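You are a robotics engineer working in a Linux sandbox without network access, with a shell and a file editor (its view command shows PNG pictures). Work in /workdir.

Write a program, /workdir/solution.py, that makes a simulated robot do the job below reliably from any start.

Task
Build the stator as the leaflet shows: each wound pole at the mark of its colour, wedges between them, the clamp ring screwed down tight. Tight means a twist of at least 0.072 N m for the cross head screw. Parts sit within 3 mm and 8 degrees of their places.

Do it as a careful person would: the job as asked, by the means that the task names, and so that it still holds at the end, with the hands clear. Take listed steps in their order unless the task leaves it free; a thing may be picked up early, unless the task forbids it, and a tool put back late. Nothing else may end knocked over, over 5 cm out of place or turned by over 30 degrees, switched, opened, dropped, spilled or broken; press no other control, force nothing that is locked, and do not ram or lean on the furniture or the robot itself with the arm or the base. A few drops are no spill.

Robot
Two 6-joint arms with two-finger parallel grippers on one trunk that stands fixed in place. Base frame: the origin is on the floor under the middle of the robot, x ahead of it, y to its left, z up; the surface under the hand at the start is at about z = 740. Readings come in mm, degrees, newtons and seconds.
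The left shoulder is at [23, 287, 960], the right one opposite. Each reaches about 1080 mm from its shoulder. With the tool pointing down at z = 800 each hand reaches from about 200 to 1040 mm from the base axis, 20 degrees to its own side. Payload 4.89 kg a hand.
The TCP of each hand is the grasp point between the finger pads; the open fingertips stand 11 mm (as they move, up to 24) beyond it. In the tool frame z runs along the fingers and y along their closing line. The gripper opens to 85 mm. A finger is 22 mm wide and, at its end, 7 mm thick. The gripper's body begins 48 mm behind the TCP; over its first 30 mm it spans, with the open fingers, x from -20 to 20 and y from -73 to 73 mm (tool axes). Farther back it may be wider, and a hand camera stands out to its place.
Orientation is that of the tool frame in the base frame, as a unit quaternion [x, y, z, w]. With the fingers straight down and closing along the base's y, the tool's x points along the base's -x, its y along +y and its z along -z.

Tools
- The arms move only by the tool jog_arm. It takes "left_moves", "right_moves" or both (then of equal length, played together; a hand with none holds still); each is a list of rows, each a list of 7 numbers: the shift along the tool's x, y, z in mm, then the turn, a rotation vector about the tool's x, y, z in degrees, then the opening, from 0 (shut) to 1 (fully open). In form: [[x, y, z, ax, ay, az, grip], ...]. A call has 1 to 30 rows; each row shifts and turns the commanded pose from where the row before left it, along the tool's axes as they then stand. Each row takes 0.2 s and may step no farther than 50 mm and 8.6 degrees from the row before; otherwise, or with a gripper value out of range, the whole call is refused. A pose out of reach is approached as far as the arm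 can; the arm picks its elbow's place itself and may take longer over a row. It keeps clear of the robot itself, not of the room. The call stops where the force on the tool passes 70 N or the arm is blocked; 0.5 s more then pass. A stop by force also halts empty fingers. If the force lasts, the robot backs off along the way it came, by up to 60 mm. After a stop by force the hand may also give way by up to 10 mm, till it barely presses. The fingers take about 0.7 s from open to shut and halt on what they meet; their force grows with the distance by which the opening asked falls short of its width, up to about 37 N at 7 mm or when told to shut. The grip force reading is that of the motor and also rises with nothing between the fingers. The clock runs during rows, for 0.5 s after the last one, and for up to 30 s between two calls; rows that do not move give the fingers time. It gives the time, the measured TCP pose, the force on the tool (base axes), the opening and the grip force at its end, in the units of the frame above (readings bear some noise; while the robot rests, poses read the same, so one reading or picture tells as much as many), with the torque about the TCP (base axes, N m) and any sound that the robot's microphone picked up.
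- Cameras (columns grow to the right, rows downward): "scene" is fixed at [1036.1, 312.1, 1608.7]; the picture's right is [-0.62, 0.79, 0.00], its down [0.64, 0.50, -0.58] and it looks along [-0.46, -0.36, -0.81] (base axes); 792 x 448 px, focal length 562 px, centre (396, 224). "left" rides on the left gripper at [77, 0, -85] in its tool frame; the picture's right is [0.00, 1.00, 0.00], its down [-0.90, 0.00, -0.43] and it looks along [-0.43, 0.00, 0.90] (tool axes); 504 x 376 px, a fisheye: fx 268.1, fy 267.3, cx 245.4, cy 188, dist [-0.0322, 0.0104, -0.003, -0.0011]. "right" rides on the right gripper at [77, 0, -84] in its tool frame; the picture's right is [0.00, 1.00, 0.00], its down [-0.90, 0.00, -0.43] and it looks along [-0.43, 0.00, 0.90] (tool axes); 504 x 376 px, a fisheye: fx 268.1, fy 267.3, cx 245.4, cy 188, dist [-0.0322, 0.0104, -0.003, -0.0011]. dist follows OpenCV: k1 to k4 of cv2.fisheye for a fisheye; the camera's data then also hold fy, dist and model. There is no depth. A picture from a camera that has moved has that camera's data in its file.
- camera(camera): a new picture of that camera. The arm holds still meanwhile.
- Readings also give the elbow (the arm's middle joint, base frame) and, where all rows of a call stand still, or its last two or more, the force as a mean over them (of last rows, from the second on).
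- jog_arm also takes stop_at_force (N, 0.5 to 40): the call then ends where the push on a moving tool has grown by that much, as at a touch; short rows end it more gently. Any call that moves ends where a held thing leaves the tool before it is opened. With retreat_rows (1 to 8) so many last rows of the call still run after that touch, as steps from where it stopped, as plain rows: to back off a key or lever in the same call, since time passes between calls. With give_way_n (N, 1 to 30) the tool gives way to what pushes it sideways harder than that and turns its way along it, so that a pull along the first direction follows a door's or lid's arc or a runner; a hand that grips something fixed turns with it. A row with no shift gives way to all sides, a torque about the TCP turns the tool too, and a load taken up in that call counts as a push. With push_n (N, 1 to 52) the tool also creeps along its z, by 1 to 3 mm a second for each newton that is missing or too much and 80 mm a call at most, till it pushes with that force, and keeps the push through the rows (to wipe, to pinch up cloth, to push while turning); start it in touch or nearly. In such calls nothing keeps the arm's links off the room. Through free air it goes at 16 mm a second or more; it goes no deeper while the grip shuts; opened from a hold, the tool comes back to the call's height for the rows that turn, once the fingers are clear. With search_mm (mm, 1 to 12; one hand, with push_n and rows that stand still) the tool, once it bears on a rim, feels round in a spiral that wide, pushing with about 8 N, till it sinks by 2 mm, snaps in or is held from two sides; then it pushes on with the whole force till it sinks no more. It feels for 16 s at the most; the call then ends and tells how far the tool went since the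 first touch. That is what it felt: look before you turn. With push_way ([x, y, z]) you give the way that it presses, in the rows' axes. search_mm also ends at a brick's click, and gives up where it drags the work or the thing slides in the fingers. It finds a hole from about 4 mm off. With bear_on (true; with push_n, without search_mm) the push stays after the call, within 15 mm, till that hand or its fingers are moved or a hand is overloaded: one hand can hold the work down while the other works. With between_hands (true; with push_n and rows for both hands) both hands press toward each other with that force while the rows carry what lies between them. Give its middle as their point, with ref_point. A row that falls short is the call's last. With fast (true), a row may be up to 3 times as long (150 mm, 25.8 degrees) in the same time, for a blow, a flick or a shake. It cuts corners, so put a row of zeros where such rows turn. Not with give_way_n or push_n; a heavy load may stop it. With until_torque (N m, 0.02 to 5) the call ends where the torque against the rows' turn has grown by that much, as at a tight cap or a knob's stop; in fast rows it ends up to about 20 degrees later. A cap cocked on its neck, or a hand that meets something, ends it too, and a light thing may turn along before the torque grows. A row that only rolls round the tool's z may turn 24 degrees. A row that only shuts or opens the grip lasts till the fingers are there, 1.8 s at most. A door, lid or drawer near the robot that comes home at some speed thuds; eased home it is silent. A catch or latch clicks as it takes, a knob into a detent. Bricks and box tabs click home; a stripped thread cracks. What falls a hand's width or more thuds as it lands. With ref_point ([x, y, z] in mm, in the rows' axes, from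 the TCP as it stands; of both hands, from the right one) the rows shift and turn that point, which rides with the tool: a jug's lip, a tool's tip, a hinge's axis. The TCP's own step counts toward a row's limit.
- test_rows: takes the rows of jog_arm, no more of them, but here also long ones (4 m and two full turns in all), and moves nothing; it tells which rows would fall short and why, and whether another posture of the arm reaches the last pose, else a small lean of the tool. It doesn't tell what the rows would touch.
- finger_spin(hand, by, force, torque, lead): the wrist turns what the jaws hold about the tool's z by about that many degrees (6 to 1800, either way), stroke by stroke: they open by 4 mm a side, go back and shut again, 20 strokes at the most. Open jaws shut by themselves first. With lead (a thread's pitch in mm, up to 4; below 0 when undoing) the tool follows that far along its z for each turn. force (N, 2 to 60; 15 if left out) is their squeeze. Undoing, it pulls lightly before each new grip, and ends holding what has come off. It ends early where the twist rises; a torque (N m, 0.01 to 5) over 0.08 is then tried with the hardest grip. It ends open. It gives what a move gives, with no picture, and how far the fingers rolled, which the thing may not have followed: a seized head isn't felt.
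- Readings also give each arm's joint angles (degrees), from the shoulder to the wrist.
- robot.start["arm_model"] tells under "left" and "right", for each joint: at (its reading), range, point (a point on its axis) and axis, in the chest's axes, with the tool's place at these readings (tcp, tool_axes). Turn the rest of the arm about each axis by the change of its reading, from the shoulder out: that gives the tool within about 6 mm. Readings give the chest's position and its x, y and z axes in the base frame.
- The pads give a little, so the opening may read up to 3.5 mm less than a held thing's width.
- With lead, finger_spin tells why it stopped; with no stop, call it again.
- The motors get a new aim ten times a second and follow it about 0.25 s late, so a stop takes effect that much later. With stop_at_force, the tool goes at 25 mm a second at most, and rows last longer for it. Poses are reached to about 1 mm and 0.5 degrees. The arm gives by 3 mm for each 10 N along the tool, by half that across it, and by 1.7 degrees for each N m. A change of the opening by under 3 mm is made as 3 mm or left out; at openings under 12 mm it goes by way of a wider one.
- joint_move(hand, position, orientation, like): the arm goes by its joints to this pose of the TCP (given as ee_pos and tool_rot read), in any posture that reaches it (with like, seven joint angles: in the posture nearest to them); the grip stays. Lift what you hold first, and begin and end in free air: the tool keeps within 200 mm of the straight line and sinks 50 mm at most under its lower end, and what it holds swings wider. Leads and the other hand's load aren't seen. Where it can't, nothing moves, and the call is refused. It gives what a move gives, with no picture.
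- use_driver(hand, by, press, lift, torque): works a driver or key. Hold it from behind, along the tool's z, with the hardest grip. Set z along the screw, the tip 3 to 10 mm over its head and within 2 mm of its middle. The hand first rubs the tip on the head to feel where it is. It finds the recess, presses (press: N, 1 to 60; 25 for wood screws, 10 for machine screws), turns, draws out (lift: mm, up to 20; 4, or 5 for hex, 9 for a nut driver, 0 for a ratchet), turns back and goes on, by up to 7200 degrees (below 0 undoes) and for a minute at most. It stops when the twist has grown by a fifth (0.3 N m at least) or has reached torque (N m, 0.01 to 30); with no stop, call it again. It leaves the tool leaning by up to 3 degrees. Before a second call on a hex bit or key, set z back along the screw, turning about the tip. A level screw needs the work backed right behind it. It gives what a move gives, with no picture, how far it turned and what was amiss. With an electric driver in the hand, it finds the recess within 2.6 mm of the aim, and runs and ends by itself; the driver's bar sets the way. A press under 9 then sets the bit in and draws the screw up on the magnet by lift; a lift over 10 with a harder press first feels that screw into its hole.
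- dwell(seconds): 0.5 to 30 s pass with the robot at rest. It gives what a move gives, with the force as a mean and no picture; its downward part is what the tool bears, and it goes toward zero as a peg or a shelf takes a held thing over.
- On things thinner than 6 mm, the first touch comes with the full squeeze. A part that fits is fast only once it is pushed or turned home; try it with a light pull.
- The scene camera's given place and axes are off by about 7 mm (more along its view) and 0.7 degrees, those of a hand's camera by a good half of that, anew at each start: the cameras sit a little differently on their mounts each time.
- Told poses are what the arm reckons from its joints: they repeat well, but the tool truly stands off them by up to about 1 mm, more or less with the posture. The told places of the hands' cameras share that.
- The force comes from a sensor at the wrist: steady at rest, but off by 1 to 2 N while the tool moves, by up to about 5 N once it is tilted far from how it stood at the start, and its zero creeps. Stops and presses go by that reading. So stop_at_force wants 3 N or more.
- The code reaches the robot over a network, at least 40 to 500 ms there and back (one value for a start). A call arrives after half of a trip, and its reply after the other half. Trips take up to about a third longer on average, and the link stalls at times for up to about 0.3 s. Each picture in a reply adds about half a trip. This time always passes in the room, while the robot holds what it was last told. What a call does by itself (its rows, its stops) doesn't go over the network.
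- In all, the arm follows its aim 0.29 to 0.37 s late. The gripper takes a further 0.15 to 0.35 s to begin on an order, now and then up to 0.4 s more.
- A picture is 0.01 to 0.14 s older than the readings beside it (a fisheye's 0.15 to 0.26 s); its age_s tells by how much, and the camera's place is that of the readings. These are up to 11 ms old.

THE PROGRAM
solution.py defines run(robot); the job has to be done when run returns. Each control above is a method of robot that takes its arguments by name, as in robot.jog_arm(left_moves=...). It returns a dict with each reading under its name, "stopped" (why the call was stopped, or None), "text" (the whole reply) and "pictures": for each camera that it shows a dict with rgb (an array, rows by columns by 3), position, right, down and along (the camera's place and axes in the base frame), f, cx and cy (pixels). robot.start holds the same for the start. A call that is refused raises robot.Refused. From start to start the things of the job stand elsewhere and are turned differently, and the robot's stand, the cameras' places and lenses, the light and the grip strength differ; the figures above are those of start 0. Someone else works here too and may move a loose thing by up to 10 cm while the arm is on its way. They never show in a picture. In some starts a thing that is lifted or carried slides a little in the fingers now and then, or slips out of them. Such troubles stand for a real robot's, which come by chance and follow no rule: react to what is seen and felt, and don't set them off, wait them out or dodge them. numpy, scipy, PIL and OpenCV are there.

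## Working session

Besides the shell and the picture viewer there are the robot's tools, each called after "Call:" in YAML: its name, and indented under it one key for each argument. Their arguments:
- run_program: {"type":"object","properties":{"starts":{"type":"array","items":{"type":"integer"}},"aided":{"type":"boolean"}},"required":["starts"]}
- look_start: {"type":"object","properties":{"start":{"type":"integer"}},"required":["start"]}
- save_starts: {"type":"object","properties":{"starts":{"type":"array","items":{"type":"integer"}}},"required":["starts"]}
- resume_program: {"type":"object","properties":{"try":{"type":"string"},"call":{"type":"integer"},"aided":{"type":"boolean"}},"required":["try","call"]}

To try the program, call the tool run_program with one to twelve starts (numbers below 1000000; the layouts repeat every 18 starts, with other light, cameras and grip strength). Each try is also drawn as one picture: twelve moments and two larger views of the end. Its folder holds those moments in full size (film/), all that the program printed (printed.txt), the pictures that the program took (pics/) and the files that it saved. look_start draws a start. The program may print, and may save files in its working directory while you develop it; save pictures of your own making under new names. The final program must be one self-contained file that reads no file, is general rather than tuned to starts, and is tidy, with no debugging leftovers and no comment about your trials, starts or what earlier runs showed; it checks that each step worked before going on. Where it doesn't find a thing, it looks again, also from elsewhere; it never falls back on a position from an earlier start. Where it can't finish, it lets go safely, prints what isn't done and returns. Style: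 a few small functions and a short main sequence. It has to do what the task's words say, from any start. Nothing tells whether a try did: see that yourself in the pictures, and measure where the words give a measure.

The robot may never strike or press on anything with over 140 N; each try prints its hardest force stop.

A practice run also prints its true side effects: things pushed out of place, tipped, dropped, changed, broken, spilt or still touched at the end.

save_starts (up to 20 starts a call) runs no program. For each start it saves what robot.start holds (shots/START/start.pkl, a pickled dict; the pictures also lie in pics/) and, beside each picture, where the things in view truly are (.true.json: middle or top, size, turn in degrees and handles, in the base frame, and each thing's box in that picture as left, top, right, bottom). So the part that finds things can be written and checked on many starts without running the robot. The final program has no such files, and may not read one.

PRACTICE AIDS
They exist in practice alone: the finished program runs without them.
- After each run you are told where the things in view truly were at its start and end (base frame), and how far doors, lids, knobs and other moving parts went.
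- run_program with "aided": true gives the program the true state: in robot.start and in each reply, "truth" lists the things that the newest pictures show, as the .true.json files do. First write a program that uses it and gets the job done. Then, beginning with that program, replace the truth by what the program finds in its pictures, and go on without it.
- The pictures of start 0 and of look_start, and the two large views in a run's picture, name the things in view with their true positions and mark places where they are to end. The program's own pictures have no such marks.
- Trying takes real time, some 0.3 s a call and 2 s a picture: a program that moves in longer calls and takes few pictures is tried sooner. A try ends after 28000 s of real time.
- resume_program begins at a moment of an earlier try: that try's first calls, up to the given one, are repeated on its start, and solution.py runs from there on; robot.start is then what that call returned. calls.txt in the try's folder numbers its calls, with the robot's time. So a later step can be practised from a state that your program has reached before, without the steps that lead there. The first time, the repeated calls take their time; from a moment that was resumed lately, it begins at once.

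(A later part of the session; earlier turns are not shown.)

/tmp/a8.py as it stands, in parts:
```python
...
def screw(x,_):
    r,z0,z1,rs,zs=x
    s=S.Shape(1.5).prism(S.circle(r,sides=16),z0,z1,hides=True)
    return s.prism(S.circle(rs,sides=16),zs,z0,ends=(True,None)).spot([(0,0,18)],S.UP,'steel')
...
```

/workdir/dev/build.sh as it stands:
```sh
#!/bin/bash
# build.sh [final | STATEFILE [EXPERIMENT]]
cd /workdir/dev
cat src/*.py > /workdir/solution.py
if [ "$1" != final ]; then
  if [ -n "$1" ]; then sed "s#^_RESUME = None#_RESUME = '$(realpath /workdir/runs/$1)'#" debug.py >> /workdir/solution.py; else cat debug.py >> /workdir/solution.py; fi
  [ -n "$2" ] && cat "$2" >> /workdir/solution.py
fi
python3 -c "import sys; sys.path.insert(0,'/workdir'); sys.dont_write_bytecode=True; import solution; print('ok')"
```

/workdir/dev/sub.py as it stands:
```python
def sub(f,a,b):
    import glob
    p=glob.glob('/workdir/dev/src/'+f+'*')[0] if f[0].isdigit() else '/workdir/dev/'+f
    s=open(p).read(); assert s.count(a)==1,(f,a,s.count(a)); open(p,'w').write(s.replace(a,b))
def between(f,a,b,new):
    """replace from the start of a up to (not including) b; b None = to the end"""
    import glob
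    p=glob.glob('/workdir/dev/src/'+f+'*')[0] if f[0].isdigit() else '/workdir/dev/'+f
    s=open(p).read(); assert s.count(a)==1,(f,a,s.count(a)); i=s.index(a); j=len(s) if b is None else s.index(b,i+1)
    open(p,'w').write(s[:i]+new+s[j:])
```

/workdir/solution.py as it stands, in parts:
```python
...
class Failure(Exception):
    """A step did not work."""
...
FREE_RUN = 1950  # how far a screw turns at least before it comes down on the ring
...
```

```bash
cd /workdir/dev; cat src/50* src/60*
```

```text
# ------------------------------------------------------------------ the parts

# the tool's pose on a part before the fingers shut and after, when they have turned it square
Grasp = namedtuple("Grasp", "before after width cost")


def pinches(spots, lowest, width, half_length, cost=0.0, tilts=(0, 15, 30, 45)):
    """Grasps at (point, yaw) spots, with the pads' lowest corner at a height in the part's frame.

    A tilt that puts the camera over a narrow part hides its sides, and so costs more.
    """
    grasps = []
    for (point, yaw), tilt, sign in product(spots, tilts, (1, -1)):
        if tilt or sign > 0:
            lead = sign * min(11, half_length + 1) * (1 - tilt / 60) if tilt else 11
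            T = moved(pointing(yaw, sign * tilt), np.r_[point[:2], lowest] - polar(lead, yaw))
            T = T @ pose((-11 * sign, 0, -finger_length(width)))
            grasps.append(Grasp(T, T, width, cost + tilt + (40 if sign < 0 and half_length < 10 else 0)))
    return grasps


def pinches_lying(shape, rest, heights, lowest, end_lifts=(0,)):
    """Grasps from above on a part that lies: across it at heights on its axis, and end to end."""
    points = apply(rest, shape.points)
    middle, (length, width, _) = (points.min(0) + points.max(0)) / 2, np.ptp(points, axis=0)
    spots = [((apply(rest, height * UP)[0], middle[1]), yaw) for height in heights for yaw in (0, 180)]
    grasps = pinches(spots, lowest, width, length / 3, 60)
    for lift, aside in product(end_lifts, (0, 7, -7)):
        spots = [(middle + (0, aside, 0), yaw) for yaw in (90, 270)]
        grasps += pinches(spots, lowest + lift, length, width / 3, 75 + 5 * (lift + abs(aside)))
    return [grasp._replace(before=inv(rest) @ grasp.before, after=inv(rest) @ grasp.after) for grasp in grasps]


def round_about(step, radius=0.0, first=0):
    """Spots to pinch at, all round a circle or its centre, with the fingers closing along its radius."""
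    quarters = (90, 270) if radius else (90,)
    return [(polar(radius, a), a + quarter) for a in range(first, first + 360, step) for quarter in quarters]


@dataclass(frozen=True)
class Descent:
    """Heights over a thing's place as it is put there."""
    entry: float  # where the hand stops to look
    bite: float  # where the thing may first meet something
    caught: float  # below which it is guided, and falls home if let go
    drop: float = 0.0  # where it is let go
    feels: int = 0  # at how many ledges the arm may feel round for the way in


@dataclass(eq=False)
class Kind:
    """A kind of thing: how it is found, held and put in."""
    name: str
    shape: Shape
    signs: list = ()  # colour, height, inner and outer radius of what marks it from above
    strays: list = ()  # and once it has fallen, where those would fail
    count: int = 1
    faint: float = 0.0  # the least rating of a sighting from afar
    sure: float = 0.0  # the least rating of a sighting from close by
    turn: float = 0.0  # how far its yaw must be searched
    stands: float = 0.0  # its height over the table where it waits
    margin: float = 4.0  # how wide a berth the hand gives it
    grasps: list = ()
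    play: float = 16.0  # how much wider than it the fingers open to take it
    slack: float = 8.0  # and to let it go
    descent: Descent = None  # into its seat
    tops: list = ()  # points on its top, to press it home by
    rests: list = ()  # how it may lie once it has fallen over
    slides: tuple = ((0, 0, 7, 0, 5, 0), (4, 0, 7, 0, 5, 0))  # how it may slide and turn between the pads


def pole_kind(colour):
    shape, tilts = pole_shape(colour), (0, 15, 30, 45, 55)
    square = pinches(round_about(180), 46, 12, 8, 0, tilts) + pinches(round_about(180, first=90), 46, 15, 6, 12, tilts)
    askew = [Grasp(pose(yaw=angle) @ grasp.after, grasp.after, 15, grasp.cost + 40 + abs(angle))
             for grasp in square if grasp.cost >= 30 for angle in range(-42, 43, 6)]
    rests = [shape.lying(roll) for roll in (0, 40, -40, 90, -90, 127, -127, 180)]
    grasps = square + askew + [grasp for rest in rests for grasp in pinches_lying(shape, rest, [23.5], 4)]
    signs = [(colour, 50, 0, 10), (colour, 25, 0, 16), ("no " + colour, 40, 34, 44), ("wood", 10, 34, 44)]
    strays = [(colour, 20, 0, 14), ("no " + colour, 20, 34, 44)]
    return Kind(colour + " pole", shape, signs, strays, count=2, faint=0.15, sure=0.36, turn=180, grasps=grasps,
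                descent=Descent(70, 40, 18, feels=2), tops=[(0, 0, 57)], rests=rests)


def disc_kind():
    signs = [("grey", 2, 24, 44), ("grey", 2, 44, 48), ("wood", 2, 54, 64)]
    grasps = pinches(round_about(10), 5, 40.6, 10, tilts=(0, 10, 20, 30, 38, 45, 52))
    return Kind("disc", disc_shape(), signs, faint=0.52, sure=0.5, grasps=grasps, slack=9,
                descent=Descent(58, 46, 10, 5), tops=[polar(18.6, a, 18) for a in range(0, 360, 30)])


def ring_kind():
    signs = [("grey", 10, 55, 65), ("wood", 5, 0, 44), ("wood", 5, 72, 82)]
    grasps = pinches(round_about(120, 59.5, 90), 3, 13.5, 10, tilts=(0, 10, 20))
    return Kind("clamp ring", ring_shape(), signs, faint=0.5, sure=0.5, turn=60, grasps=grasps,
                descent=Descent(40, 24, 17.5, 15), tops=[polar(65, a, 10) for a in (90, 210, 330)])


def wedge_kind():
    """On its broad face a wedge gives no hold across; it is then taken by its ends and rolled over."""
    shape, signs = wedge_shape(), [("green", 55, 0, 6), ("green", 35, 0, 6)]
    rests, grasps = [shape.lying(roll) for roll in (0, 90, -90, 120, -120)], pinches(round_about(180), 43, 14, 8)
    for rest in rests:
        grasps += pinches_lying(shape, rest, [] if rest is rests[0] else [35], 2, (0, 7))
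    return Kind("wedge", shape, signs, [("green", 8, 0, 14)], count=6, faint=0.27, sure=0.42, turn=180, stands=4,
                grasps=grasps, play=12, slack=5, descent=Descent(70, 52, 26, 17), tops=[(2, 0, 55)], rests=rests)


def screw_kind():
    shape = screw_shape()
    signs = [("steel", 15, 0, 4), ("pine", 9, 8, 14), ("no steel", 9, 9, 15), ("no green", 20, 0, 20)]
    strays = [("grey", 6, 0, 5), ("all wood", 2, 12, 20), ("all wood", 2, 20, 28), ("no grey", 2, 14, 24)]
    rest = shape.lying(0, 80)
    grasps = pinches(round_about(30), 13.7, 8.5, 4, tilts=(0, 15, 23, 30)) + pinches_lying(shape, rest, [15.3], 2)
    return Kind("screw", shape, signs, strays, count=3, faint=0.13, sure=0.25, stands=4, grasps=grasps, play=12,
                slack=6, descent=Descent(34, 14, 4), tops=[(0, 0, 18)], rests=[rest], slides=())


def driver_kind():
    """The driver is held aslant from behind to work with it; the other holds move it where it lies."""
    shape = driver_shape()
    holds = [moved(pointing(yaw, 43), 170 * UP) for yaw in range(0, 360, 10)]
    holds += [moved(pointing(yaw, tilt), 150 * UP) @ pose(yaw=half_turn)
              for tilt, yaw, half_turn in product((90, 70, 110, 130), (0, 20, -20), (0, 180))]
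    signs = [("red", 200, 0, 12), ("pine", 55, 8, 16), ("red", 105, 0, 8)]
    strays = [("red", 14, 0, 8), ("no red", 14, 24, 32), ("dark", 14, 16, 44)]
    return Kind("driver", shape, signs, strays, faint=0.25, sure=0.3, stands=6, margin=14, play=28, slack=28,
                grasps=[Grasp(backed(T, 12), backed(T, 12), 32, 0) for T in holds], descent=Descent(85, 55, 12),
                rests=[shape.lying(0)], slides=[(6, 0, 12, 1, 10, 0)])


JIG = Kind("jig", jig_shape(), [("grey", RIM, 52, 66)] + [(colour, 8, 72, 92) for colour in POLE_ANGLES], sure=0.4)
LEAFLET = Kind("leaflet", leaflet_shape(), margin=16)
POLES = {colour: pole_kind(colour) for colour in POLE_ANGLES}
DISC, WEDGE, RING, SCREW, DRIVER = disc_kind(), wedge_kind(), ring_kind(), screw_kind(), driver_kind()
DRIVER_MARKS, FALLEN_SCREW = driver_marks(), screw_shape(bare=True)
FENCE = Kind("edge of the work", Shape(6).prism(circle(WORK, sides=36), 44, 45), margin=8)  # other things lie beyond
STAND = Kind("driver's stand", stand_shape(), sure=0.28)
HOLDERS = {kind: Kind("holder", Shape(4).prism(rectangle(-half, half, half), 0, height, "pine"))
           for kind, half, height in ((WEDGE, 25, 15), (SCREW, 18, 8))}  # as much of one as goes with each part
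PARTS = (DISC, *POLES.values(), WEDGE, RING, SCREW)
SET_DOWN, PUT_BACK = Descent(30, 16, 20), Descent(30, 16, 4)  # onto the table, and into a holder


@dataclass(eq=False)
class Thing:
    kind: Kind
    pose: np.ndarray

    @property
    def lies(self):
        return self.pose[2, 2] < 0.9

    @property
    def fell(self):
        """Whether it lies, or stands on the table rather than in its holder."""
        return self.lies or self.pose[2, 3] < TABLE + self.kind.stands - 2

    @property
    def middle(self):
        return self.kind.shape.middle(self.pose)

    @property
    def points(self):
        return apply(self.pose, self.kind.shape.points)

    @property
    def looks(self):
        return FALLEN_SCREW if self.kind is SCREW and self.fell else self.kind.shape


def steps():
    """The leaflet's steps: each a kind of part and its seats in the jig, with a seat's like poses."""
    def seat(radius, angle, height, turn=360):
        return [pose(polar(radius, angle, height), angle + yaw) for yaw in range(0, 360, turn)]

    yield DISC, [seat(0, 0, 8, 30)]
    for colour, angles in POLE_ANGLES.items():
        yield POLES[colour], [seat(41.1, a, 10) for a in angles]
    yield WEDGE, [seat(44, a, 10) for a in range(30, 360, 60)]
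    yield RING, [seat(0, 0, RIM, 120)]
    yield SCREW, [seat(LUG_RADIUS, a, 45, 30) for a in LUG_ANGLES]


# ------------------------------------------------------------------ the bench

def best_views(shape, T, views, count=2):
    """The nearest views that show most of a thing."""
    points = apply(T, shape.edges[::4, :3])
    shown = [(view.shows(points).mean(), view) for view in views]
    most = max(share for share, _ in shown)
    views = [view for share, view in shown if share >= 0.75 * most]
    return sorted(views, key=lambda view: norm(place(view.camera) - place(T)))[:count]


def mistaken(thing, views):
    """Whether a pole looks more like one of another colour."""
    def likeness(kind):
        return rating([view.scorer(kind.shape, thing.pose) for view in views], thing.pose[None])[0]

    return thing.kind in POLES.values() and max(POLES.values(), key=likeness) is not thing.kind


def fits_lying(thing, views, lift=0, grain=1.0):
    """For each way that a thing may lie, its best pose near its place, so much over the table, and the rating."""
    span, spot = min(20, thing.looks.edges[:, 2].max() * 0.6), np.r_[thing.middle[:2], TABLE + lift]
    spans = (span, span, 0, 0, 0, 180)
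    return [fit(thing.looks, moved(rest, spot), views, spans, grain=grain) for rest in thing.kind.rests]


def locate(guess, views):
    """The pose and rating of a thing near a guess; on the table, where it does not plainly stand, it may lie."""
    fits = [fit(guess.looks, guess.pose, views, (10, 10, 0, 0, 0, guess.kind.turn))]
    if guess.fell or fits[0][1] < 0.42 and not guess.kind.stands:
        fits += [(T, score - 0.08) for T, score in fits_lying(guess, views)]
    return best_of(fits)


def locate_fallen(guess, views):
    """The pose and rating of a thing that may have fallen: it may lie on something low, or lean on it."""
    kind, fallen = guess.kind, Thing(guess.kind, pose(np.r_[guess.middle[:2], TABLE]))
    shape, fits = fallen.looks, []
    grain = max(1, np.ptp(shape.points, axis=0).max() / 55)
    for lift in (0, 8, 16):
        fits += fits_lying(fallen, views, lift, grain)
    for lift in {0, 8, kind.stands}:
        fits.append(fit(shape, moved(fallen.pose, lift * UP), views, (15, 15, 0, 0, 0, kind.turn), grain=grain))
    starts = [T for T, _ in sorted(fits, key=lambda result: -result[1])[:4]]
    starts += [T @ pose(2 * shape.middle(np.eye(4)), roll=180) for T in starts if kind.rests]
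    for start, (lean, doubt) in product(starts, ((0, 0.02), (24, 0.1 if kind is SCREW else 0.06))):
        roll = 0 if len(kind.rests) == 1 and start[2, 2] < 0.9 else lean  # a round thing shows no roll
        pivot = pose(shape.middle(start), heading(start[:3, 2]))
        T, score = fit(shape, start, views, (4, 4, 8, roll, lean, 5), pivot, grain)
        fits.append((T, score - doubt))
    lifts = [apply(T, shape.points)[:, 2].min() - TABLE for T, _ in fits]
    return best_of((T, score - 0.03 * (lift > 6)) for (T, score), lift in zip(fits, lifts) if lift > -3)


class Bench:
    """The arms, and what is known of the things before them."""

    def __init__(self, robot):
        self.arms = [Arm(robot, "left"), Arm(robot, "right")]
        self.jig, self.driver, self.stand, self.chart = None, None, None, None
        self.fixed, self.loose, self.holders = [], [], []
        self.blanks = []  # places that were tried, and where nothing should be left
        self.surveys, self.tight = 0, 0  # how often the table was looked over, and how many screws are tight

    def relief(self, but=None):
        """What stands in a hand's way; the holders are low, and count only for a thing that lies."""
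        holders = self.holders if but and but.lies else []
        return Relief([thing for thing in self.fixed + self.loose + holders if thing is not but])

    def park(self, arm):
        goal = moved(pointing(0), (350, -400 * arm.side, 1150))
        if norm(place(arm.pose) - place(goal)) > 20:
            arm.travel(goal, self.relief())

    def call(self, arm):
        """Gets the other arm out of this one's way."""
        for other in self.arms:
            if other is not arm and gap(place(other.pose), other.base) > 320:
                self.park(other)

    def survey(self):
        """Pictures of the whole table from above, each time from somewhat other places."""
        views, (dx, dy) = [], ((0, 0), (-50, 70), (20, -70))[self.surveys % 3]
        self.surveys += 1
        for arm in self.arms:
            if self.jig is not None:
                self.call(arm)
            arm.fingers(0)
            for x, tilt in ((850, 15), (700, 0), (480, 0)):
                goal = moved(pointing(0, tilt), (x + dx, -(170 + dy) * arm.side, 1080))
                if arm.reaches(goal):
                    arm.travel(goal, self.relief())
                    views.append(arm.look())
            arm.gains = white_balance([view for view in views if view.arm is arm])
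            self.park(arm)
        return views

    def missing(self, kind):
        return kind.count - sum(thing.kind is kind for thing in self.fixed)

    def tries(self, thing):
        """How often a hand has been at the thing's place before."""
        return sum(gap(thing.middle, blank) < 15 for blank in self.blanks)

    def sightings(self, kind, chart, astray=False):
        """The things of a kind that a chart shows round the jig, the likeliest first."""
        offsets = abs((chart.grid - self.jig[:2, 3]) @ self.jig[:2, :2])
        radii, found, things = norm(offsets, axis=-1), [], []
        searches = [(kind.signs, kind.stands, (offsets.max(-1) > 92) & (radii < WORK), 0)]
        if astray and kind.strays:
            searches.append((kind.strays, 0, (radii > BORE) & (radii < WORK), 0.1))
        for signs, height, within, doubt in searches:
            for point, strength in chart.peaks(signs, kind.count + 3, 16 if kind is SCREW else 26, within):
                thing = Thing(kind, pose(point + height * UP))
                views = best_views(kind.shape, thing.pose, chart.views)
                thing.pose, score = locate(thing, views)
                if score > kind.faint and gap(thing.middle, place(self.jig)) > BORE and not mistaken(thing, views):
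                    against = doubt + 0.1 * self.tries(thing) + gap(point, place(self.jig)) / 4000
                    found.append((score + 0.15 * strength - against, thing))
        for _, thing in sorted(found, key=lambda entry: -entry[0]):
            if all(gap(thing.middle, other.middle) > 15 for other in things):
                things.append(thing)
        return things

    def examine(self, thing):
        """Looks at a thing from all round to find how it lies; tells whether it is there."""
        arm = min(self.arms, key=lambda arm: gap(arm.base, thing.middle))
        views = self.views_round(arm, thing.middle, 70 if thing.kind is SCREW else 120)
        T, score = locate_fallen(thing, views) if views else (None, 0)
        if score > thing.kind.sure and gap(thing.kind.shape.middle(T), place(self.jig)) > BORE:
            thing.pose = T
            return True
        self.blanks.append(thing.middle)
        return False

    def confirmed(self, kind, astray):
        """The sightings of a kind that hold good; what has fallen, or strayed, is examined first."""
        known, things = [thing.middle for thing in (*self.loose, self.driver) if not thing.fell], []
        for thing in self.sightings(kind, self.chart, astray):
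            strayed = astray and (self.tries(thing) or all(gap(spot, thing.middle) > 8 for spot in known))
            if not (strayed or thing.fell) or self.examine(thing):
                if all(gap(thing.middle, other.middle) > 10 for other in things):
                    things.append(thing)
                    yield thing

    def take_stock(self, views, astray=None):
        """Finds all that is not yet built in; things of the kind that is astray are also sought where they fell."""
        self.chart = Chart(views)
        self.loose = [thing for kind in PARTS
                      for thing in islice(self.confirmed(kind, kind is astray), self.missing(kind))]
        self.driver.pose = next(self.confirmed(DRIVER, DRIVER is astray), self.driver).pose

    def find_fixtures(self, views):
        """Finds the jig, the driver and the leaflet, which stands behind the jig; tells whether it did."""
        chart = Chart(views)
        fits = [fit(JIG.shape, pose(point), best_views(JIG.shape, pose(point), views, 1), (20, 20, 0, 0, 0, 180))
                for point, _ in chart.peaks(JIG.signs, 2, 80)]
        jig, score = best_of(fits)
        if score < JIG.sure:
            return False
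        self.jig = calibrate(views, jig)
        drivers = self.sightings(DRIVER, chart)
        if not drivers:
            return False
        leaflet = self.jig @ pose((0, -220, 0))
        near = best_views(LEAFLET.shape, leaflet, views, 3)
        for spans, grain in (((150, 150, 0, 0, 0, 20), 5), ((20, 20, 0, 0, 0, 4), 1)):
            leaflet = fit(LEAFLET.shape, leaflet, near, spans, grain=grain)[0]
        self.driver, self.stand = drivers[0], Thing(STAND, pose(np.r_[place(drivers[0].pose)[:2], TABLE]))
        self.fixed = [Thing(JIG, self.jig), Thing(FENCE, self.jig), Thing(LEAFLET, leaflet), self.driver, self.stand]
        return True

    def views_round(self, arm, centre, distance=120):
        """Pictures of a point with the hand turned three ways."""
        self.call(arm)
        arm.fingers(0)
        relief, outward, views = self.relief(), heading(centre - arm.base), []
        for roll in (-110, 0, 110):
            goals = [pose(centre, outward, -tilt) @ pointing(roll + more) @ pose((-35, 0, -distance - back))
                     for back in (0, 50) for tilt in (0, 10, 20, 30, 45) for more in (0, 25, -25)]
            goals = [T for T in goals if arm.reaches(T, 5) and arm.clearance(T, relief, 0) > 30]
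            if goals:
                arm.travel(goals[0], relief)
                views.append(arm.look())
        return views

    def explore(self):
        views = self.survey()
        while not self.find_fixtures(views):
            if self.surveys == 3:
                raise Failure("the jig or the driver was not found")
            views = self.survey()
        for arm in self.arms:
            views += self.views_round(arm, apply(self.jig, RIM * UP))
        self.jig = self.fixed[0].pose = calibrate(views, self.jig)
        self.blanks = [apply(self.jig, (x, y, 0)) for x in (-82, 82) for y in (-82, 82)]  # the jig's own bolts
        self.take_stock(views)
        self.holders = [Thing(HOLDERS[thing.kind], moved(self.jig, (place(thing.pose) - place(self.jig)) * (1, 1, 0)))
                        for thing in self.loose if thing.kind in HOLDERS]


def calibrate(views, jig):
    """Works out how the cameras sit on the hands from their views of the jig; gives the jig's pose."""
    arms = sorted({view.arm for view in views}, key=lambda arm: arm.name)
    marks = JIG.shape.edges[::6, :3]
    for spans in ((12, 12, 12, 0, 0, 0), (3, 3, 3, 0, 0, 2)):
        sights = []
        for view in views:
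            shown = view.shows(apply(jig, marks))
            T, score = fit(JIG.shape, jig, [view], spans) if shown.mean() > 0.7 else (None, 0)
            if score > JIG.sure:
                sights.append((view, marks[shown], view.pixels(marks[shown], T)))

        def errors(x):
            for arm, mount in zip(arms, x[3:].reshape(-1, 6)):
                arm.mount = nudges(mount)
            T = nudged(jig, (x[0], x[1], 0, 0, 0, x[2]))
            misses = [(view.pixels(points, T) - pixels).ravel() / 3 for view, points, pixels in sights]
            return np.concatenate(misses + [x[3:] / np.tile([4, 4, 6, 0.4, 0.4, 0.4], len(arms))])

        x = least_squares(errors, np.zeros(3 + 6 * len(arms)), loss="soft_l1").x
        errors(x)
        jig = nudged(jig, (x[0], x[1], 0, 0, 0, x[2]))
    return jig


Plan = namedtuple("Plan", "arm grasp goal")


def plans(bench, thing, goals, descent, relief):
    """The ways to take a thing to one of the goals with one grasp, the best first."""
    kind, options = thing.kind, []
    takes = thing.pose @ [grasp.before for grasp in kind.grasps]
    puts = np.array(goals)[None] @ np.array([grasp.after for grasp in kind.grasps])[:, None]
    for arm in bench.arms:
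        fits = arm.reaches(takes, 3) & arm.reaches(moved(takes, 25 * UP), 3)
        fits = fits[:, None] & arm.reaches(puts, 3) & arm.reaches(moved(puts, descent.entry * UP), 3)
        now, take, put = (arm.posture(T)[0] for T in (arm.pose, takes, puts))
        turning = abs(take[:, 5] - now[5])[:, None] + abs(put[..., 5] - take[:, None, 5])
        costs = np.array([grasp.cost for grasp in kind.grasps])[:, None] + turning / 40 + (
            put[..., 1] + take[:, None, 1]) / 100 + 3 * (now[2] > 1100)
        options += [(costs[g, s], Plan(arm, kind.grasps[g], goals[s])) for g, s in zip(*np.nonzero(fits))]
    blocked = set()
    for _, plan in sorted(options, key=lambda option: option[0]):
        put, key = moved(plan.goal @ plan.grasp.after, descent.drop * UP), (plan.arm, id(plan.grasp))
        if key in blocked or not can_take(plan, thing, relief):
            blocked.add(key)
        elif plan.arm.clearance(put, relief, plan.grasp.width + kind.slack) > -0.5:
            yield plan


def can_take(plan, thing, relief):
    way = [backed(thing.pose @ plan.grasp.before, distance) for distance in (0, 25, 50)]
    opening = plan.grasp.width + thing.kind.play
    return all(plan.arm.reaches(T, -1) and plan.arm.clearance(T, relief, opening) > 0.5 for T in way)


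def turns(spot, rest=np.eye(4)):
    return [pose(np.r_[spot[:2], TABLE], yaw) @ rest for yaw in range(0, 360, 30)]


def free_stops(bench, thing, rest):
    """For each place round the jig, the roomiest and nearest first, the poses that the thing has room for."""
    others = KDTree(np.vstack([t.points[:, :2] for t in bench.fixed + bench.loose + bench.holders if t is not thing]))
    bare, roomy = bench.chart.bareness(20), bench.chart.bareness(60)
    spots = [apply(bench.jig, polar(radius, a)) for radius in range(140, 300, 30) for a in range(0, 360, 15)]
    for spot in sorted(spots, key=lambda spot: min(gap(spot, arm.base) for arm in bench.arms) - 800 * roomy(spot)):
        stops = [Thing(thing.kind, T) for T in turns(spot, rest)]
        stops = [stop for stop in stops if bare(stop.points) > 0.8 and others.query(stop.points[::5, :2])[0].min() > 28]
        if stops:
            yield stops


def detour(bench, thing, relief, suits, rest=np.eye(4)):
    """A plan that sets the thing down on the table, in a pose that suits what is to follow."""
    for stops in islice(free_stops(bench, thing, rest), 20):
        goals = [stop.pose for stop in stops if suits(stop)]
        for plan in plans(bench, thing, goals, SET_DOWN, relief) if goals else ():
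            return plan
    return None


def lay_anew(bench, thing, relief, suits):
    """A plan that lays a fallen thing on the bare table so that it suits, or else just nearer to the robot."""
    rests = sorted(thing.kind.rests, key=lambda rest: -rest[2, :3] @ thing.pose[2, :3])[:3]
    ways = (detour(bench, thing, relief, test, rest) for test in (suits, bool) for rest in rests)
    return next(filter(None, ways), None)


def choose_plan(bench, thing, seats):
    """A plan that takes the thing to a seat, or else stands it or turns it on the table so that one will."""
    relief = bench.relief(but=thing)

    def to_seat(thing, most):
        plan = next(plans(bench, thing, seats, thing.kind.descent, relief), None)
        return plan if plan and plan.grasp.cost <= most else None

    def to_stand(thing):
        return next(plans(bench, thing, turns(place(thing.pose)), SET_DOWN, relief), None)

    plan = to_seat(thing, 32) or detour(bench, thing, relief, lambda stop: to_seat(stop, 20)) or to_seat(thing, np.inf)
    return plan or (lay_anew(bench, thing, relief, to_stand) if thing.lies else None)


def next_move(bench, kind, seats):
    """A part of this kind that a hand can take, or else a neighbour in its way, and how to plan for it."""
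    wanted = [thing for thing in bench.loose if thing.kind is kind]
    if not wanted:
        raise Failure(f"a {kind.name} was not found")
    for thing in wanted:
        if choose_plan(bench, thing, seats):
            return thing, lambda: choose_plan(bench, thing, seats)
    spot = wanted[0].middle
    bench.blanks.append(spot)
    for thing in sorted(bench.loose, key=lambda other: gap(place(other.pose), spot)):
        def aside():
            return detour(bench, thing, bench.relief(but=thing), lambda stop: gap(place(stop.pose), spot) > 130)

        if thing.kind not in (kind, WEDGE, SCREW) and gap(place(thing.pose), spot) < 120 and aside():
            return thing, aside
    raise Failure(f"no hand can take the {kind.name} where it is needed")
```

```bash
cd /workdir/dev; cat src/70* src/90*; cat sum.sh ok.sh
```

```text
# ------------------------------------------------------------------ putting parts in

def approach(bench, thing, choose):
    """Brings a hand before the thing and finds its exact pose; gives the plan chosen from there."""
    kind, viewer = thing.kind, None
    for _ in range(4):
        plan = choose()
        if plan is None:
            raise Failure(f"no hand can take the {kind.name} where it is needed")
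        arm, before = plan.arm, backed(thing.pose @ plan.grasp.before, 50)
        way = step_between(arm.pose, before)
        if arm is viewer and norm(way[:3]) < 20 and norm(way[3:]) < 20:
            return plan
        bench.call(arm)
        arm.fingers(plan.grasp.width + kind.play)
        arm.travel(before, bench.relief())
        viewer, views = arm, [arm.look()]
        spans = (3, 3, 0, 0, 0, 3) if thing.lies else (15, 15, 0, 0, 0, kind.turn)
        T, score = fit(thing.looks, thing.pose, views, spans)
        if score < kind.sure or mistaken(Thing(kind, T), views):
            bench.blanks.append(thing.middle)
            raise Failure(f"the {kind.name} is not where it was")
        thing.pose = T
    return plan


def take(thing, plan):
    """Grips the thing and lifts it clear of where it stood."""
    arm, grasp, goal = plan.arm, plan.grasp, thing.pose @ plan.grasp.before
    arm.fingers(grasp.width + thing.kind.play)
    arm.line(backed(goal, 25))
    touched = arm.line(goal, 3, stop_at_force=5)
    if not touched:
        arm.settle(goal)
        if thing.lies and thing.kind in HOLDERS:  # a thin part is taken with the fingertips on the ground
            arm.lower(6, 1)
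    if not touched or thing.lies and norm(place(arm.pose) - place(goal)) < 5:
        arm.fingers(0)
        if max(grasp.width - 5, 0.7 * grasp.width) < arm.width < grasp.width + 3:
            arm.thing, arm.held = thing, nudges(step_between(arm.pose, goal) * (1, 0, 1, 0, 1, 0)) @ inv(grasp.after)
            thing.pose = goal @ inv(grasp.after)
            arm.line(moved(arm.pose, (80 if thing.kind is DRIVER else 25) * UP), 10)
            return
    arm.fingers(grasp.width + thing.kind.play)
    arm.line(backed(arm.pose, 50))
    raise Failure(f"the fingers did not get round the {thing.kind.name}")


def see_held(arm):
    """Looks how the thing sits in the fingers; gives the view."""
    view, expected, kind = arm.look(), arm.pose @ arm.held, arm.thing.kind
    pads = pose(apply(arm.pose, (0, 0, finger_length(arm.width) - 6)), heading(arm.pose[:, 1]) - 90)
    if kind is DRIVER:
        shape, near, lead = DRIVER_MARKS, (1, 0.5, 1, 3, 1, 0), 0.005
    else:
        shape, near, lead = kind.shape, (1.5, 1.5, 0, 0, 0, 0), 0.04
    T, best = fit(shape, expected, [view], near, pads)
    centred = nudged(expected, step_between(pads, T @ inv(expected) @ pads) * (0, 1, 0, 1, 0, 0), pads)
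    for spans in kind.slides:
        slid, score = fit(shape, centred, [view], spans, pads)
        if score > best + lead:
            T, best = slid, score
    arm.held = inv(arm.pose) @ T
    return view


def seeming_shift(bench, view):
    """How far off the jig stands by this hand's reckoning; the ring, once it is on, stands for it."""
    mark = next((thing for thing in bench.fixed if thing.kind is RING), bench.fixed[0])
    T, score = fit(mark.kind.shape, mark.pose, [view], (2.5, 2.5, 0, 0, 0, 0))
    shift = place(T) - place(mark.pose)
    return shift if score > 0.42 and norm(shift) < 3.5 else np.zeros(3)


def set_in(bench, arm, goal, descent):
    """Lowers the held thing into its place, trying round about where it catches, and lets go."""
    kind = arm.thing.kind
    arm.travel(moved(goal, descent.entry * UP) @ inv(arm.held), bench.relief(but=arm.thing))
    for offset in [0 * UP] * 2 + [polar(radius, a) for radius in (1.5, 3) for a in (0, 180, 120, 300, 240, 60)]:
        view = see_held(arm)
        shift = seeming_shift(bench, view) if gap(place(goal), place(bench.jig)) < 90 else 0
        put = moved(goal, offset + shift) @ inv(arm.held)
        arm.line(moved(put, (descent.bite + 4) * UP))
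        arm.settle(moved(put, (descent.bite + 4) * UP))
        arm.lower(descent.bite + 4 - (descent.drop or -3))
        for _ in range(descent.feels):
            if arm.pose[2, 3] - put[2, 3] > descent.caught:
                arm.feel_down()
        if arm.pose[2, 3] - put[2, 3] <= descent.caught:
            arm.thing.pose = goal
            return arm.release(kind.slack)
        arm.line(moved(arm.pose, (put[2, 3] + descent.entry - arm.pose[2, 3]) * UP), 10)
    raise Failure(f"the {kind.name} does not go in")


def set_down(bench, plan):
    """Sets the held thing on the table, and looks how it has come to rest unless it stands there firmly."""
    thing = plan.arm.thing
    set_in(bench, plan.arm, plan.goal, SET_DOWN)
    if thing.fell and not bench.examine(thing):
        raise Failure(f"the {thing.kind.name} did not stay where it was put")


def put_back(bench, arm):
    thing = arm.thing
    set_in(bench, arm, thing.pose, SET_DOWN if thing.fell else DRIVER.descent if thing.kind is DRIVER else PUT_BACK)


def press_home(arm, thing, over):
    """Feels for the thing's top from so far over it, and presses it down if it stands too high."""
    arm.fingers(0)
    hand = apply(arm.pose, hand_points(0))
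    tip = hand[hand[:, 2] < hand[:, 2].min() + 1].mean(0)
    on_top = moved(arm.pose, min(apply(thing.pose, thing.kind.tops) - tip, key=norm))
    arm.line(moved(on_top, over * UP))
    for force in (4, 12, 25):
        arm.lower(arm.pose[2, 3] - on_top[2, 3] + 6, force=force)
        height = arm.pose[2, 3] - on_top[2, 3]
        if height < 2.5:
            break
    arm.line(moved(on_top, max(30, height + 10) * UP))
    if abs(height) > 3:
        raise Failure(f"the {thing.kind.name} does not sit in its place")


def build_in(bench, arm, goal):
    """Sets the held part into its seat and feels that it is there, also where it has slipped out right over that."""
    thing, over = arm.thing, 22
    try:
        set_in(bench, arm, goal, thing.kind.descent)
    except Failure:
        if arm.thing or gap(place(arm.pose @ arm.held), place(goal)) > 15:
            raise
        arm.line(moved(arm.pose, 25 * UP))
        thing.pose, over = goal, thing.kind.descent.entry
    press_home(arm, thing, over)


def bring(bench, seats, kind):
    """Takes a part to one of the seats, which is then struck off, or to a better place on the table."""
    thing, choose = next_move(bench, kind, sum(seats, []))
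    plan = approach(bench, thing, choose)
    bench.blanks.append(thing.middle)
    others = [seat for seat in seats if all(T is not plan.goal for T in seat)]
    take(thing, plan)
    if len(others) == len(seats):
        return set_down(bench, plan)
    build_in(bench, plan.arm, plan.goal)
    seats[:] = others
    bench.loose.remove(thing)
    bench.fixed.append(thing)


def take_breath(bench, kind):
    """Empties the hands and looks over the table anew."""
    for arm in bench.arms:
        if arm.thing:
            put_back(bench, arm)
    bench.take_stock(bench.survey(), kind)


def persist(bench, kind, step, done):
    """Repeats a step with things of a kind till all is done, and looks again after each failure."""
    failed = False
    for _ in range(4 * kind.count + 20):
        try:
            if failed:
                take_breath(bench, kind)
            if done():
                return
            step()
            failed = False
        except Failure as failure:
            print(f"Looking again: {failure}.")
            failed = True
    raise Failure("too many tries failed")


def install(bench, kind, seats):
    """Fills all the seats with parts of a kind; each seat is a list of like poses in the jig."""
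    seats = [[bench.jig @ T for T in seat] for seat in seats]
    persist(bench, kind, lambda: bring(bench, seats, kind), lambda: not seats)


# ------------------------------------------------------------------ the job

def undone(bench):
    """What is still to be done, in words."""
    jobs = [f"{kind.name} ({bench.missing(kind)} to put in)" for kind in PARTS if bench.missing(kind)]
    if bench.tight < SCREW.count:
        jobs.append(f"screw ({SCREW.count - bench.tight} to tighten)")
    return ", ".join(jobs) or "putting the driver back"


def retire(bench, arm):
    """Sets down whatever the hand still holds, and draws the arm back."""
    try:
        if arm.thing:
            arm.lower(arm.pose[2, 3] - TABLE)
            arm.release(arm.thing.kind.slack)
        bench.park(arm)
    except Failure as failure:
        print(f"The {arm.name} arm stays where it is: {failure}.")


def run(robot):
    bench = Bench(robot)
    try:
        bench.explore()
        for kind, seats in steps():
            install(bench, kind, seats)
        tighten_screws(bench)
        print("The stator is built and its screws are tight.")
    except Failure as failure:
        print(f"Stopped, as {failure}. Not done: {undone(bench)}.")
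    for arm in bench.arms:
        retire(bench, arm)
#!/bin/bash
for d in /workdir/runs/$1*; do echo "== $(basename $d)"; grep -E 'SLID|FAILURE|END|Traceback|Error|NOTE' $d/log.txt | cut -c1-330; done
#!/bin/bash
# the strokes that held, per run
for d in /workdir/runs/$1*; do echo "$(basename $d) $(grep STROKE $d/log.txt | awk '{n++} /held/{printf "%d ", n}') | $(grep 'STROKE.*held' $d/log.txt | grep -o '\[7[0-9.]*, [78][0-9.]*\]' | sort | uniq -c | tr '\n' ' ')"; done
```

```bash
cd /workdir/dev; python3 - <<'E'
from sub import sub
sub('80', '''        if screw.turned > 3 * FREE_RUN or misses > 4:
            raise Failure("a screw does not get tight")
''', '''        if screw.turned > 3 * FREE_RUN or misses > 4:
            screw.turned = min(screw.turned, 2 * FREE_RUN)
            raise Failure("a screw does not get tight")
''')
E
./build.sh; grep -n "^_RESUME" ../solution.py; ls NODRIVER; cat debug.py
```

```text
ok
1716:_RESUME = None


# ================================================================== DEBUG
import pickle as _pk, sys as _sys, os as _os, traceback as _tb
_D = dict(shots=0, calls=0, t=0, truth=None)
def _r(x, n=1): return np.round(np.asarray(x, float), n).tolist()
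def _who(depth=2):
    f = _sys._getframe(depth); names = []
    while f and len(names) < 2:
        n = f.f_code.co_name
        if not n.startswith(('_', '<')) and n not in ('play', 'line'): names.append(n)
        f = f.f_back
    return '/'.join(names[::-1])
def _log(*a):
    with open('log.txt', 'a') as f: print(f"[{_D['calls']} {_D['t']:.0f}s]", *a, file=f)
def _watch(r, n):
    arm = _D.get('arms', {}).get(n); T = pose(r[n + '_ee_pos']); T[:3, :3] = Rotation.from_quat(r[n + '_tool_rot']).as_matrix()
    if arm is None or arm.thing is None or not r.get('truth') or arm.opening: _D['held'] = None; return
    k = arm.thing.kind; L = [t for t in r['truth'] if k.name.split()[-1] in t['name'] and k.name.split()[0] in t['name']]
    h = _D.get('held'); c = apply(arm.held, (k.shape.points.min(0) + k.shape.points.max(0)) / 2) if h is None else h[0]
    if not L: return
    t = min(L, key=lambda t: norm(apply(inv(T), t['centre']) - c)); d = apply(inv(T), t['centre']) - c
    if h is None:
        if norm(d) < 25: _D['held'] = (c + d, t['tilt'])
    elif k is not DRIVER and (2.5 < norm(d) < 25 or r[n + '_gripper_width'] < 3):
        _log('SLID', k.name, _who(3), 'tool', _r(d), 'base', _r(T[:3, :3] @ d), 'tilt', h[1], '->', t['tilt'], 'at', t['centre'], 'w', r[n + '_gripper_width']); _D['held'] = (c + d, t['tilt'])
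_ainit = Arm.__init__
def _ainit2(s, robot, name): _ainit(s, robot, name); _D.setdefault('arms', {})[name] = s
Arm.__init__ = _ainit2
_see = see_held
def see_held(arm):
    old = arm.held; v = _see(arm); d = step_between(old, arm.held)
    if arm.thing.kind is DRIVER: _log('TIP', _r(place(arm.held)), 'axis', _r(step_between(inv(GRIP), arm.held)[3:5]), 'pad', _r(apply(inv(arm.held), (0, 0, 6))))
    elif abs(d[2]) > 2 or norm(d[3:]) > 2.5: _log('NOTE seen slid', arm.thing.kind.name, _r(d))
    return v
_turn = turn_screw
def turn_screw(arm, head, stroke, idle, careful):
    if _D.get('idle') is not idle: _D['idle'] = idle; _log('IDLE', _r(idle, 2))
    a = tip_of(arm); r = _turn(arm, head, stroke, idle, careful)
    t = min([t for t in _D['truth'] or [] if 'screw' in t['name']], key=lambda t: gap(t['centre'], head), default=None)
    _log('STROKE', 'tip', _r(a - head), '->', _r(tip_of(arm) - head), 'held' if r else '', t and gap(t['centre'], head) < 9 and (t['yaw'], t['foot_top_z'], _r(np.array(t['centre'][:2]) - head[:2])))
    return r
class _Robot:
    def __init__(s, robot): s.robot = robot; s.start = robot.start; s.Refused = robot.Refused
    def __getattr__(s, name):
        def call(**kw):
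            r = getattr(s.robot, name)(**kw); _D['calls'] += 1; _D['t'] = r.get('time', _D['t'])
            if r.get('truth'): _D['truth'] = r['truth']
            if name != 'camera':
                n = 'left' if 'left_moves' in kw else 'right'; rows = kw.get(n + '_moves', [])
                opts = {k: v for k, v in kw.items() if k in ('push_n', 'search_mm', 'stop_at_force', 'until_torque')}
                extra = {k: v for k, v in r.items() if not k.startswith(('left', 'right', 'chest', 'text', 'time', 'truth', 'pictures', 'stopped', 'arm_model', 'stops so'))}
                with open('moves.pk', 'ab') as f: _pk.dump(dict(who=_who(), name=name, kw=kw, call=_D['calls'], r={k: v for k, v in r.items() if k not in ('pictures', 'arm_model')}), f)
                _watch(r, n)
                _log('  mv', _who(), n[0], len(rows), opts or '', r[n + '_ee_pos'], 'F', r[n + '_contact_force'], 'Mz', r[n + '_torque'][2], 'w', r[n + '_gripper_width'], (r['stopped'] or '')[:110], extra or '')
            else: _D['pic'] = r['pictures'][kw['camera']]
            return r
        return call
_look = Arm.look
def _look2(self):
    v = _look(self); v.n = _D['shots']; _D['shots'] += 1
    p = dict(_D['pic']); p.update(tag=_who(), hand=self.name, T=self.pose, width=self.width, truth=_D['truth'], mount=self.mount, n=v.n, call=_D['calls'])
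    with open('shots.pk', 'ab') as f: _pk.dump(p, f)
    return v
Arm.look = _look2
_fit = fit
def _true_near(T, shape):
    c = apply(T, (shape.points.min(0) + shape.points.max(0)) / 2)
    L = [t for t in _D['truth'] or [] if norm(np.array(t['centre']) - c) < 22]
    t = min(L, key=lambda t: norm(np.array(t['centre']) - c), default=None)
    return '' if t is None else f"| true {t['name'][:9]} d{_r(np.array(t['centre']) - c)} yaw {t['yaw']} tilt {t['tilt']} z {t['foot_top_z']}"
def fit(shape, T, views, spans, pivot=None, grain=1.0):
    R, s = _fit(shape, T, views, spans, pivot, grain); who = _who()
    if 'calibrate' not in who:
        P = pose(place(T)) if pivot is None else pivot
        d = step_between(np.eye(4), inv(P) @ R @ inv(T) @ P); s0 = rating([v.scorer(shape, T) for v in views], T[None])[0]
        name = next((k.name for k in (*PARTS, JIG, DRIVER, LEAFLET, STAND) if k.shape is shape), 'driver' if shape is DRIVER_MARKS else 'fscrew' if shape is FALLEN_SCREW else '')
        if not ('locate' in who or 'lying' in who) or s > 0.3 and 'fallen' not in who: _log('FIT', who, name, 'pic', [v.n for v in views], f'{s0:.2f}->{s:.2f}', 'd', _r(d), 'at', _r(place(R)), round(float(np.degrees(np.arctan2(R[1, 0], R[0, 0])))), _true_near(R, shape) if 'sightings' not in who else '')
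        if 'sightings' not in who:
          with open('fits.pk', 'ab') as f: _pk.dump(dict(who=who, name=name, pics=[v.n for v in views], T=T, R=R, s=s, s0=s0, spans=spans, pivot=pivot, edges=shape.edges, spots=shape.spots, boxes=shape.boxes, mount=views[0].arm.mount), f)
    return R, s
_calibrate = calibrate
def calibrate(views, jig):
    jig = _calibrate(views, jig)
    _log('CAL', _r(place(jig)), _r(np.degrees(np.arctan2(jig[1, 0], jig[0, 0])), 2), {a.name: _r(step_between(np.eye(4), a.mount), 2) + _r(a.gains, 2) for a in {v.arm for v in views}})
    return jig
_lf = locate_fallen
def locate_fallen(guess, views):
    import time; t0 = time.process_time(); T, s = _lf(guess, views); sh = guess.kind.shape
    _log('FALLEN', guess.kind.name, 'pics', [v.n for v in views], 'guess', _r(guess.middle, 0), f'{s:.2f}', _r(sh.middle(T)), 'head', _r(heading(T[:3, 2]), 0), 'tilt', _r(np.degrees(np.arccos(np.clip(T[2, 2], -1, 1))), 0), _true_near(T, sh), f'{time.process_time() - t0:.0f}s')
    return T, s
_choose = choose_plan
def choose_plan(bench, thing, seats):
    p = _choose(bench, thing, seats)
    _log('PLAN', thing.kind.name, _r(place(thing.pose), 0), p and (p.arm.name, p.grasp.cost, _r(place(p.goal), 0), _r(p.arm.posture(thing.pose @ p.grasp.before)[0], 0)))
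    return p
_finit = Failure.__init__
def _finit2(s, *a): _finit(s, *a); _log('FAILURE', *a)
Failure.__init__ = _finit2
_KINDS = {k.name: k for k in (*PARTS, JIG, DRIVER, LEAFLET, STAND, FENCE)}
def _checkpoint(bench, tag):
    st = dict(jig=bench.jig, fixed=[(t.kind.name, t.pose) for t in bench.fixed], loose=[(t.kind.name, t.pose) for t in bench.loose], layers={h: bench.chart.layer(h) for h in (0, 12)},
              arms=[(a.mount, a.opening) for a in bench.arms], gains=[a.gains for a in bench.arms], blanks=bench.blanks, holders=[(t.kind is HOLDERS[WEDGE], t.pose) for t in bench.holders], surveys=bench.surveys, D={k: _D[k] for k in ('calls', 'shots')})
    _pk.dump(st, open(f"state{_D['calls']}.pkl", 'wb')); _log('STATE', tag)
_bring = bring
def bring(bench, seats, kind):
    _checkpoint(bench, kind.name); return _bring(bench, seats, kind)
_press = press_home
def press_home(arm, thing, over):
    if over != 22: _log('NOTE feeling for a slipped', thing.kind.name)
    _press(arm, thing, over); c = thing.kind.shape.middle(thing.pose)
    t = min([t for t in _D['truth'] or [] if thing.kind.name.split()[-1] in t['name']], key=lambda t: norm(t['centre'] - c), default=None)
    _log('SEAT', thing.kind.name, t and norm(t['centre'] - c) < 20 and (_r(t['centre'] - c), t['tilt'], t['foot_top_z']))
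_tighten = tighten_screws
def tighten_screws(bench):
    _checkpoint(bench, 'driver')
    if not _os.path.exists('/workdir/dev/NODRIVER'): return _tighten(bench)
_RESUME = None
if _RESUME:
    def _explore(bench):
        st = _pk.load(open(_RESUME, 'rb')); bench.jig = st['jig']; bench.surveys = st['surveys']; _D.update(st['D'])
        bench.fixed, bench.loose = ([Thing(_KINDS[n], T) for n, T in st[k]] for k in ('fixed', 'loose'))
        bench.driver = [t for t in bench.fixed if t.kind is DRIVER][0]; bench.chart = Chart([]); bench.chart.layers = {12: st['layers'][0], **st['layers']}
        if not any(t.kind is STAND for t in bench.fixed): bench.fixed.append(Thing(STAND, moved(bench.driver.pose, -6 * UP)))
        if not any(t.kind is FENCE for t in bench.fixed): bench.fixed.append(Thing(FENCE, bench.jig))
        bench.stand = [t for t in bench.fixed if t.kind is STAND][0]
        for a, (m, o) in zip(bench.arms, st['arms']): a.mount, a.opening = m, o
        for a, g in zip(bench.arms, st.get("gains", [])): a.gains = g
        bench.blanks = st.get("blanks", []); bench.holders = [Thing(HOLDERS[WEDGE if w else SCREW], T) for w, T in st.get("holders", [])]
    Bench.explore = _explore
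    _install = install
    def install(bench, kind, seats):
        seats = [s for s in seats if not any(t.kind is kind and norm(place(t.pose) - place(bench.jig @ s[0])) < 5 for t in bench.fixed)]
        if seats: _install(bench, kind, seats)
_run = run
def run(robot):
    try: _run(_Robot(robot))
    except Exception: _log(_tb.format_exc()); raise
    import resource; _log('END', resource.getrusage(0).ru_maxrss // 1024, 'MB')ls: cannot access 'NODRIVER': No such file or directory
```

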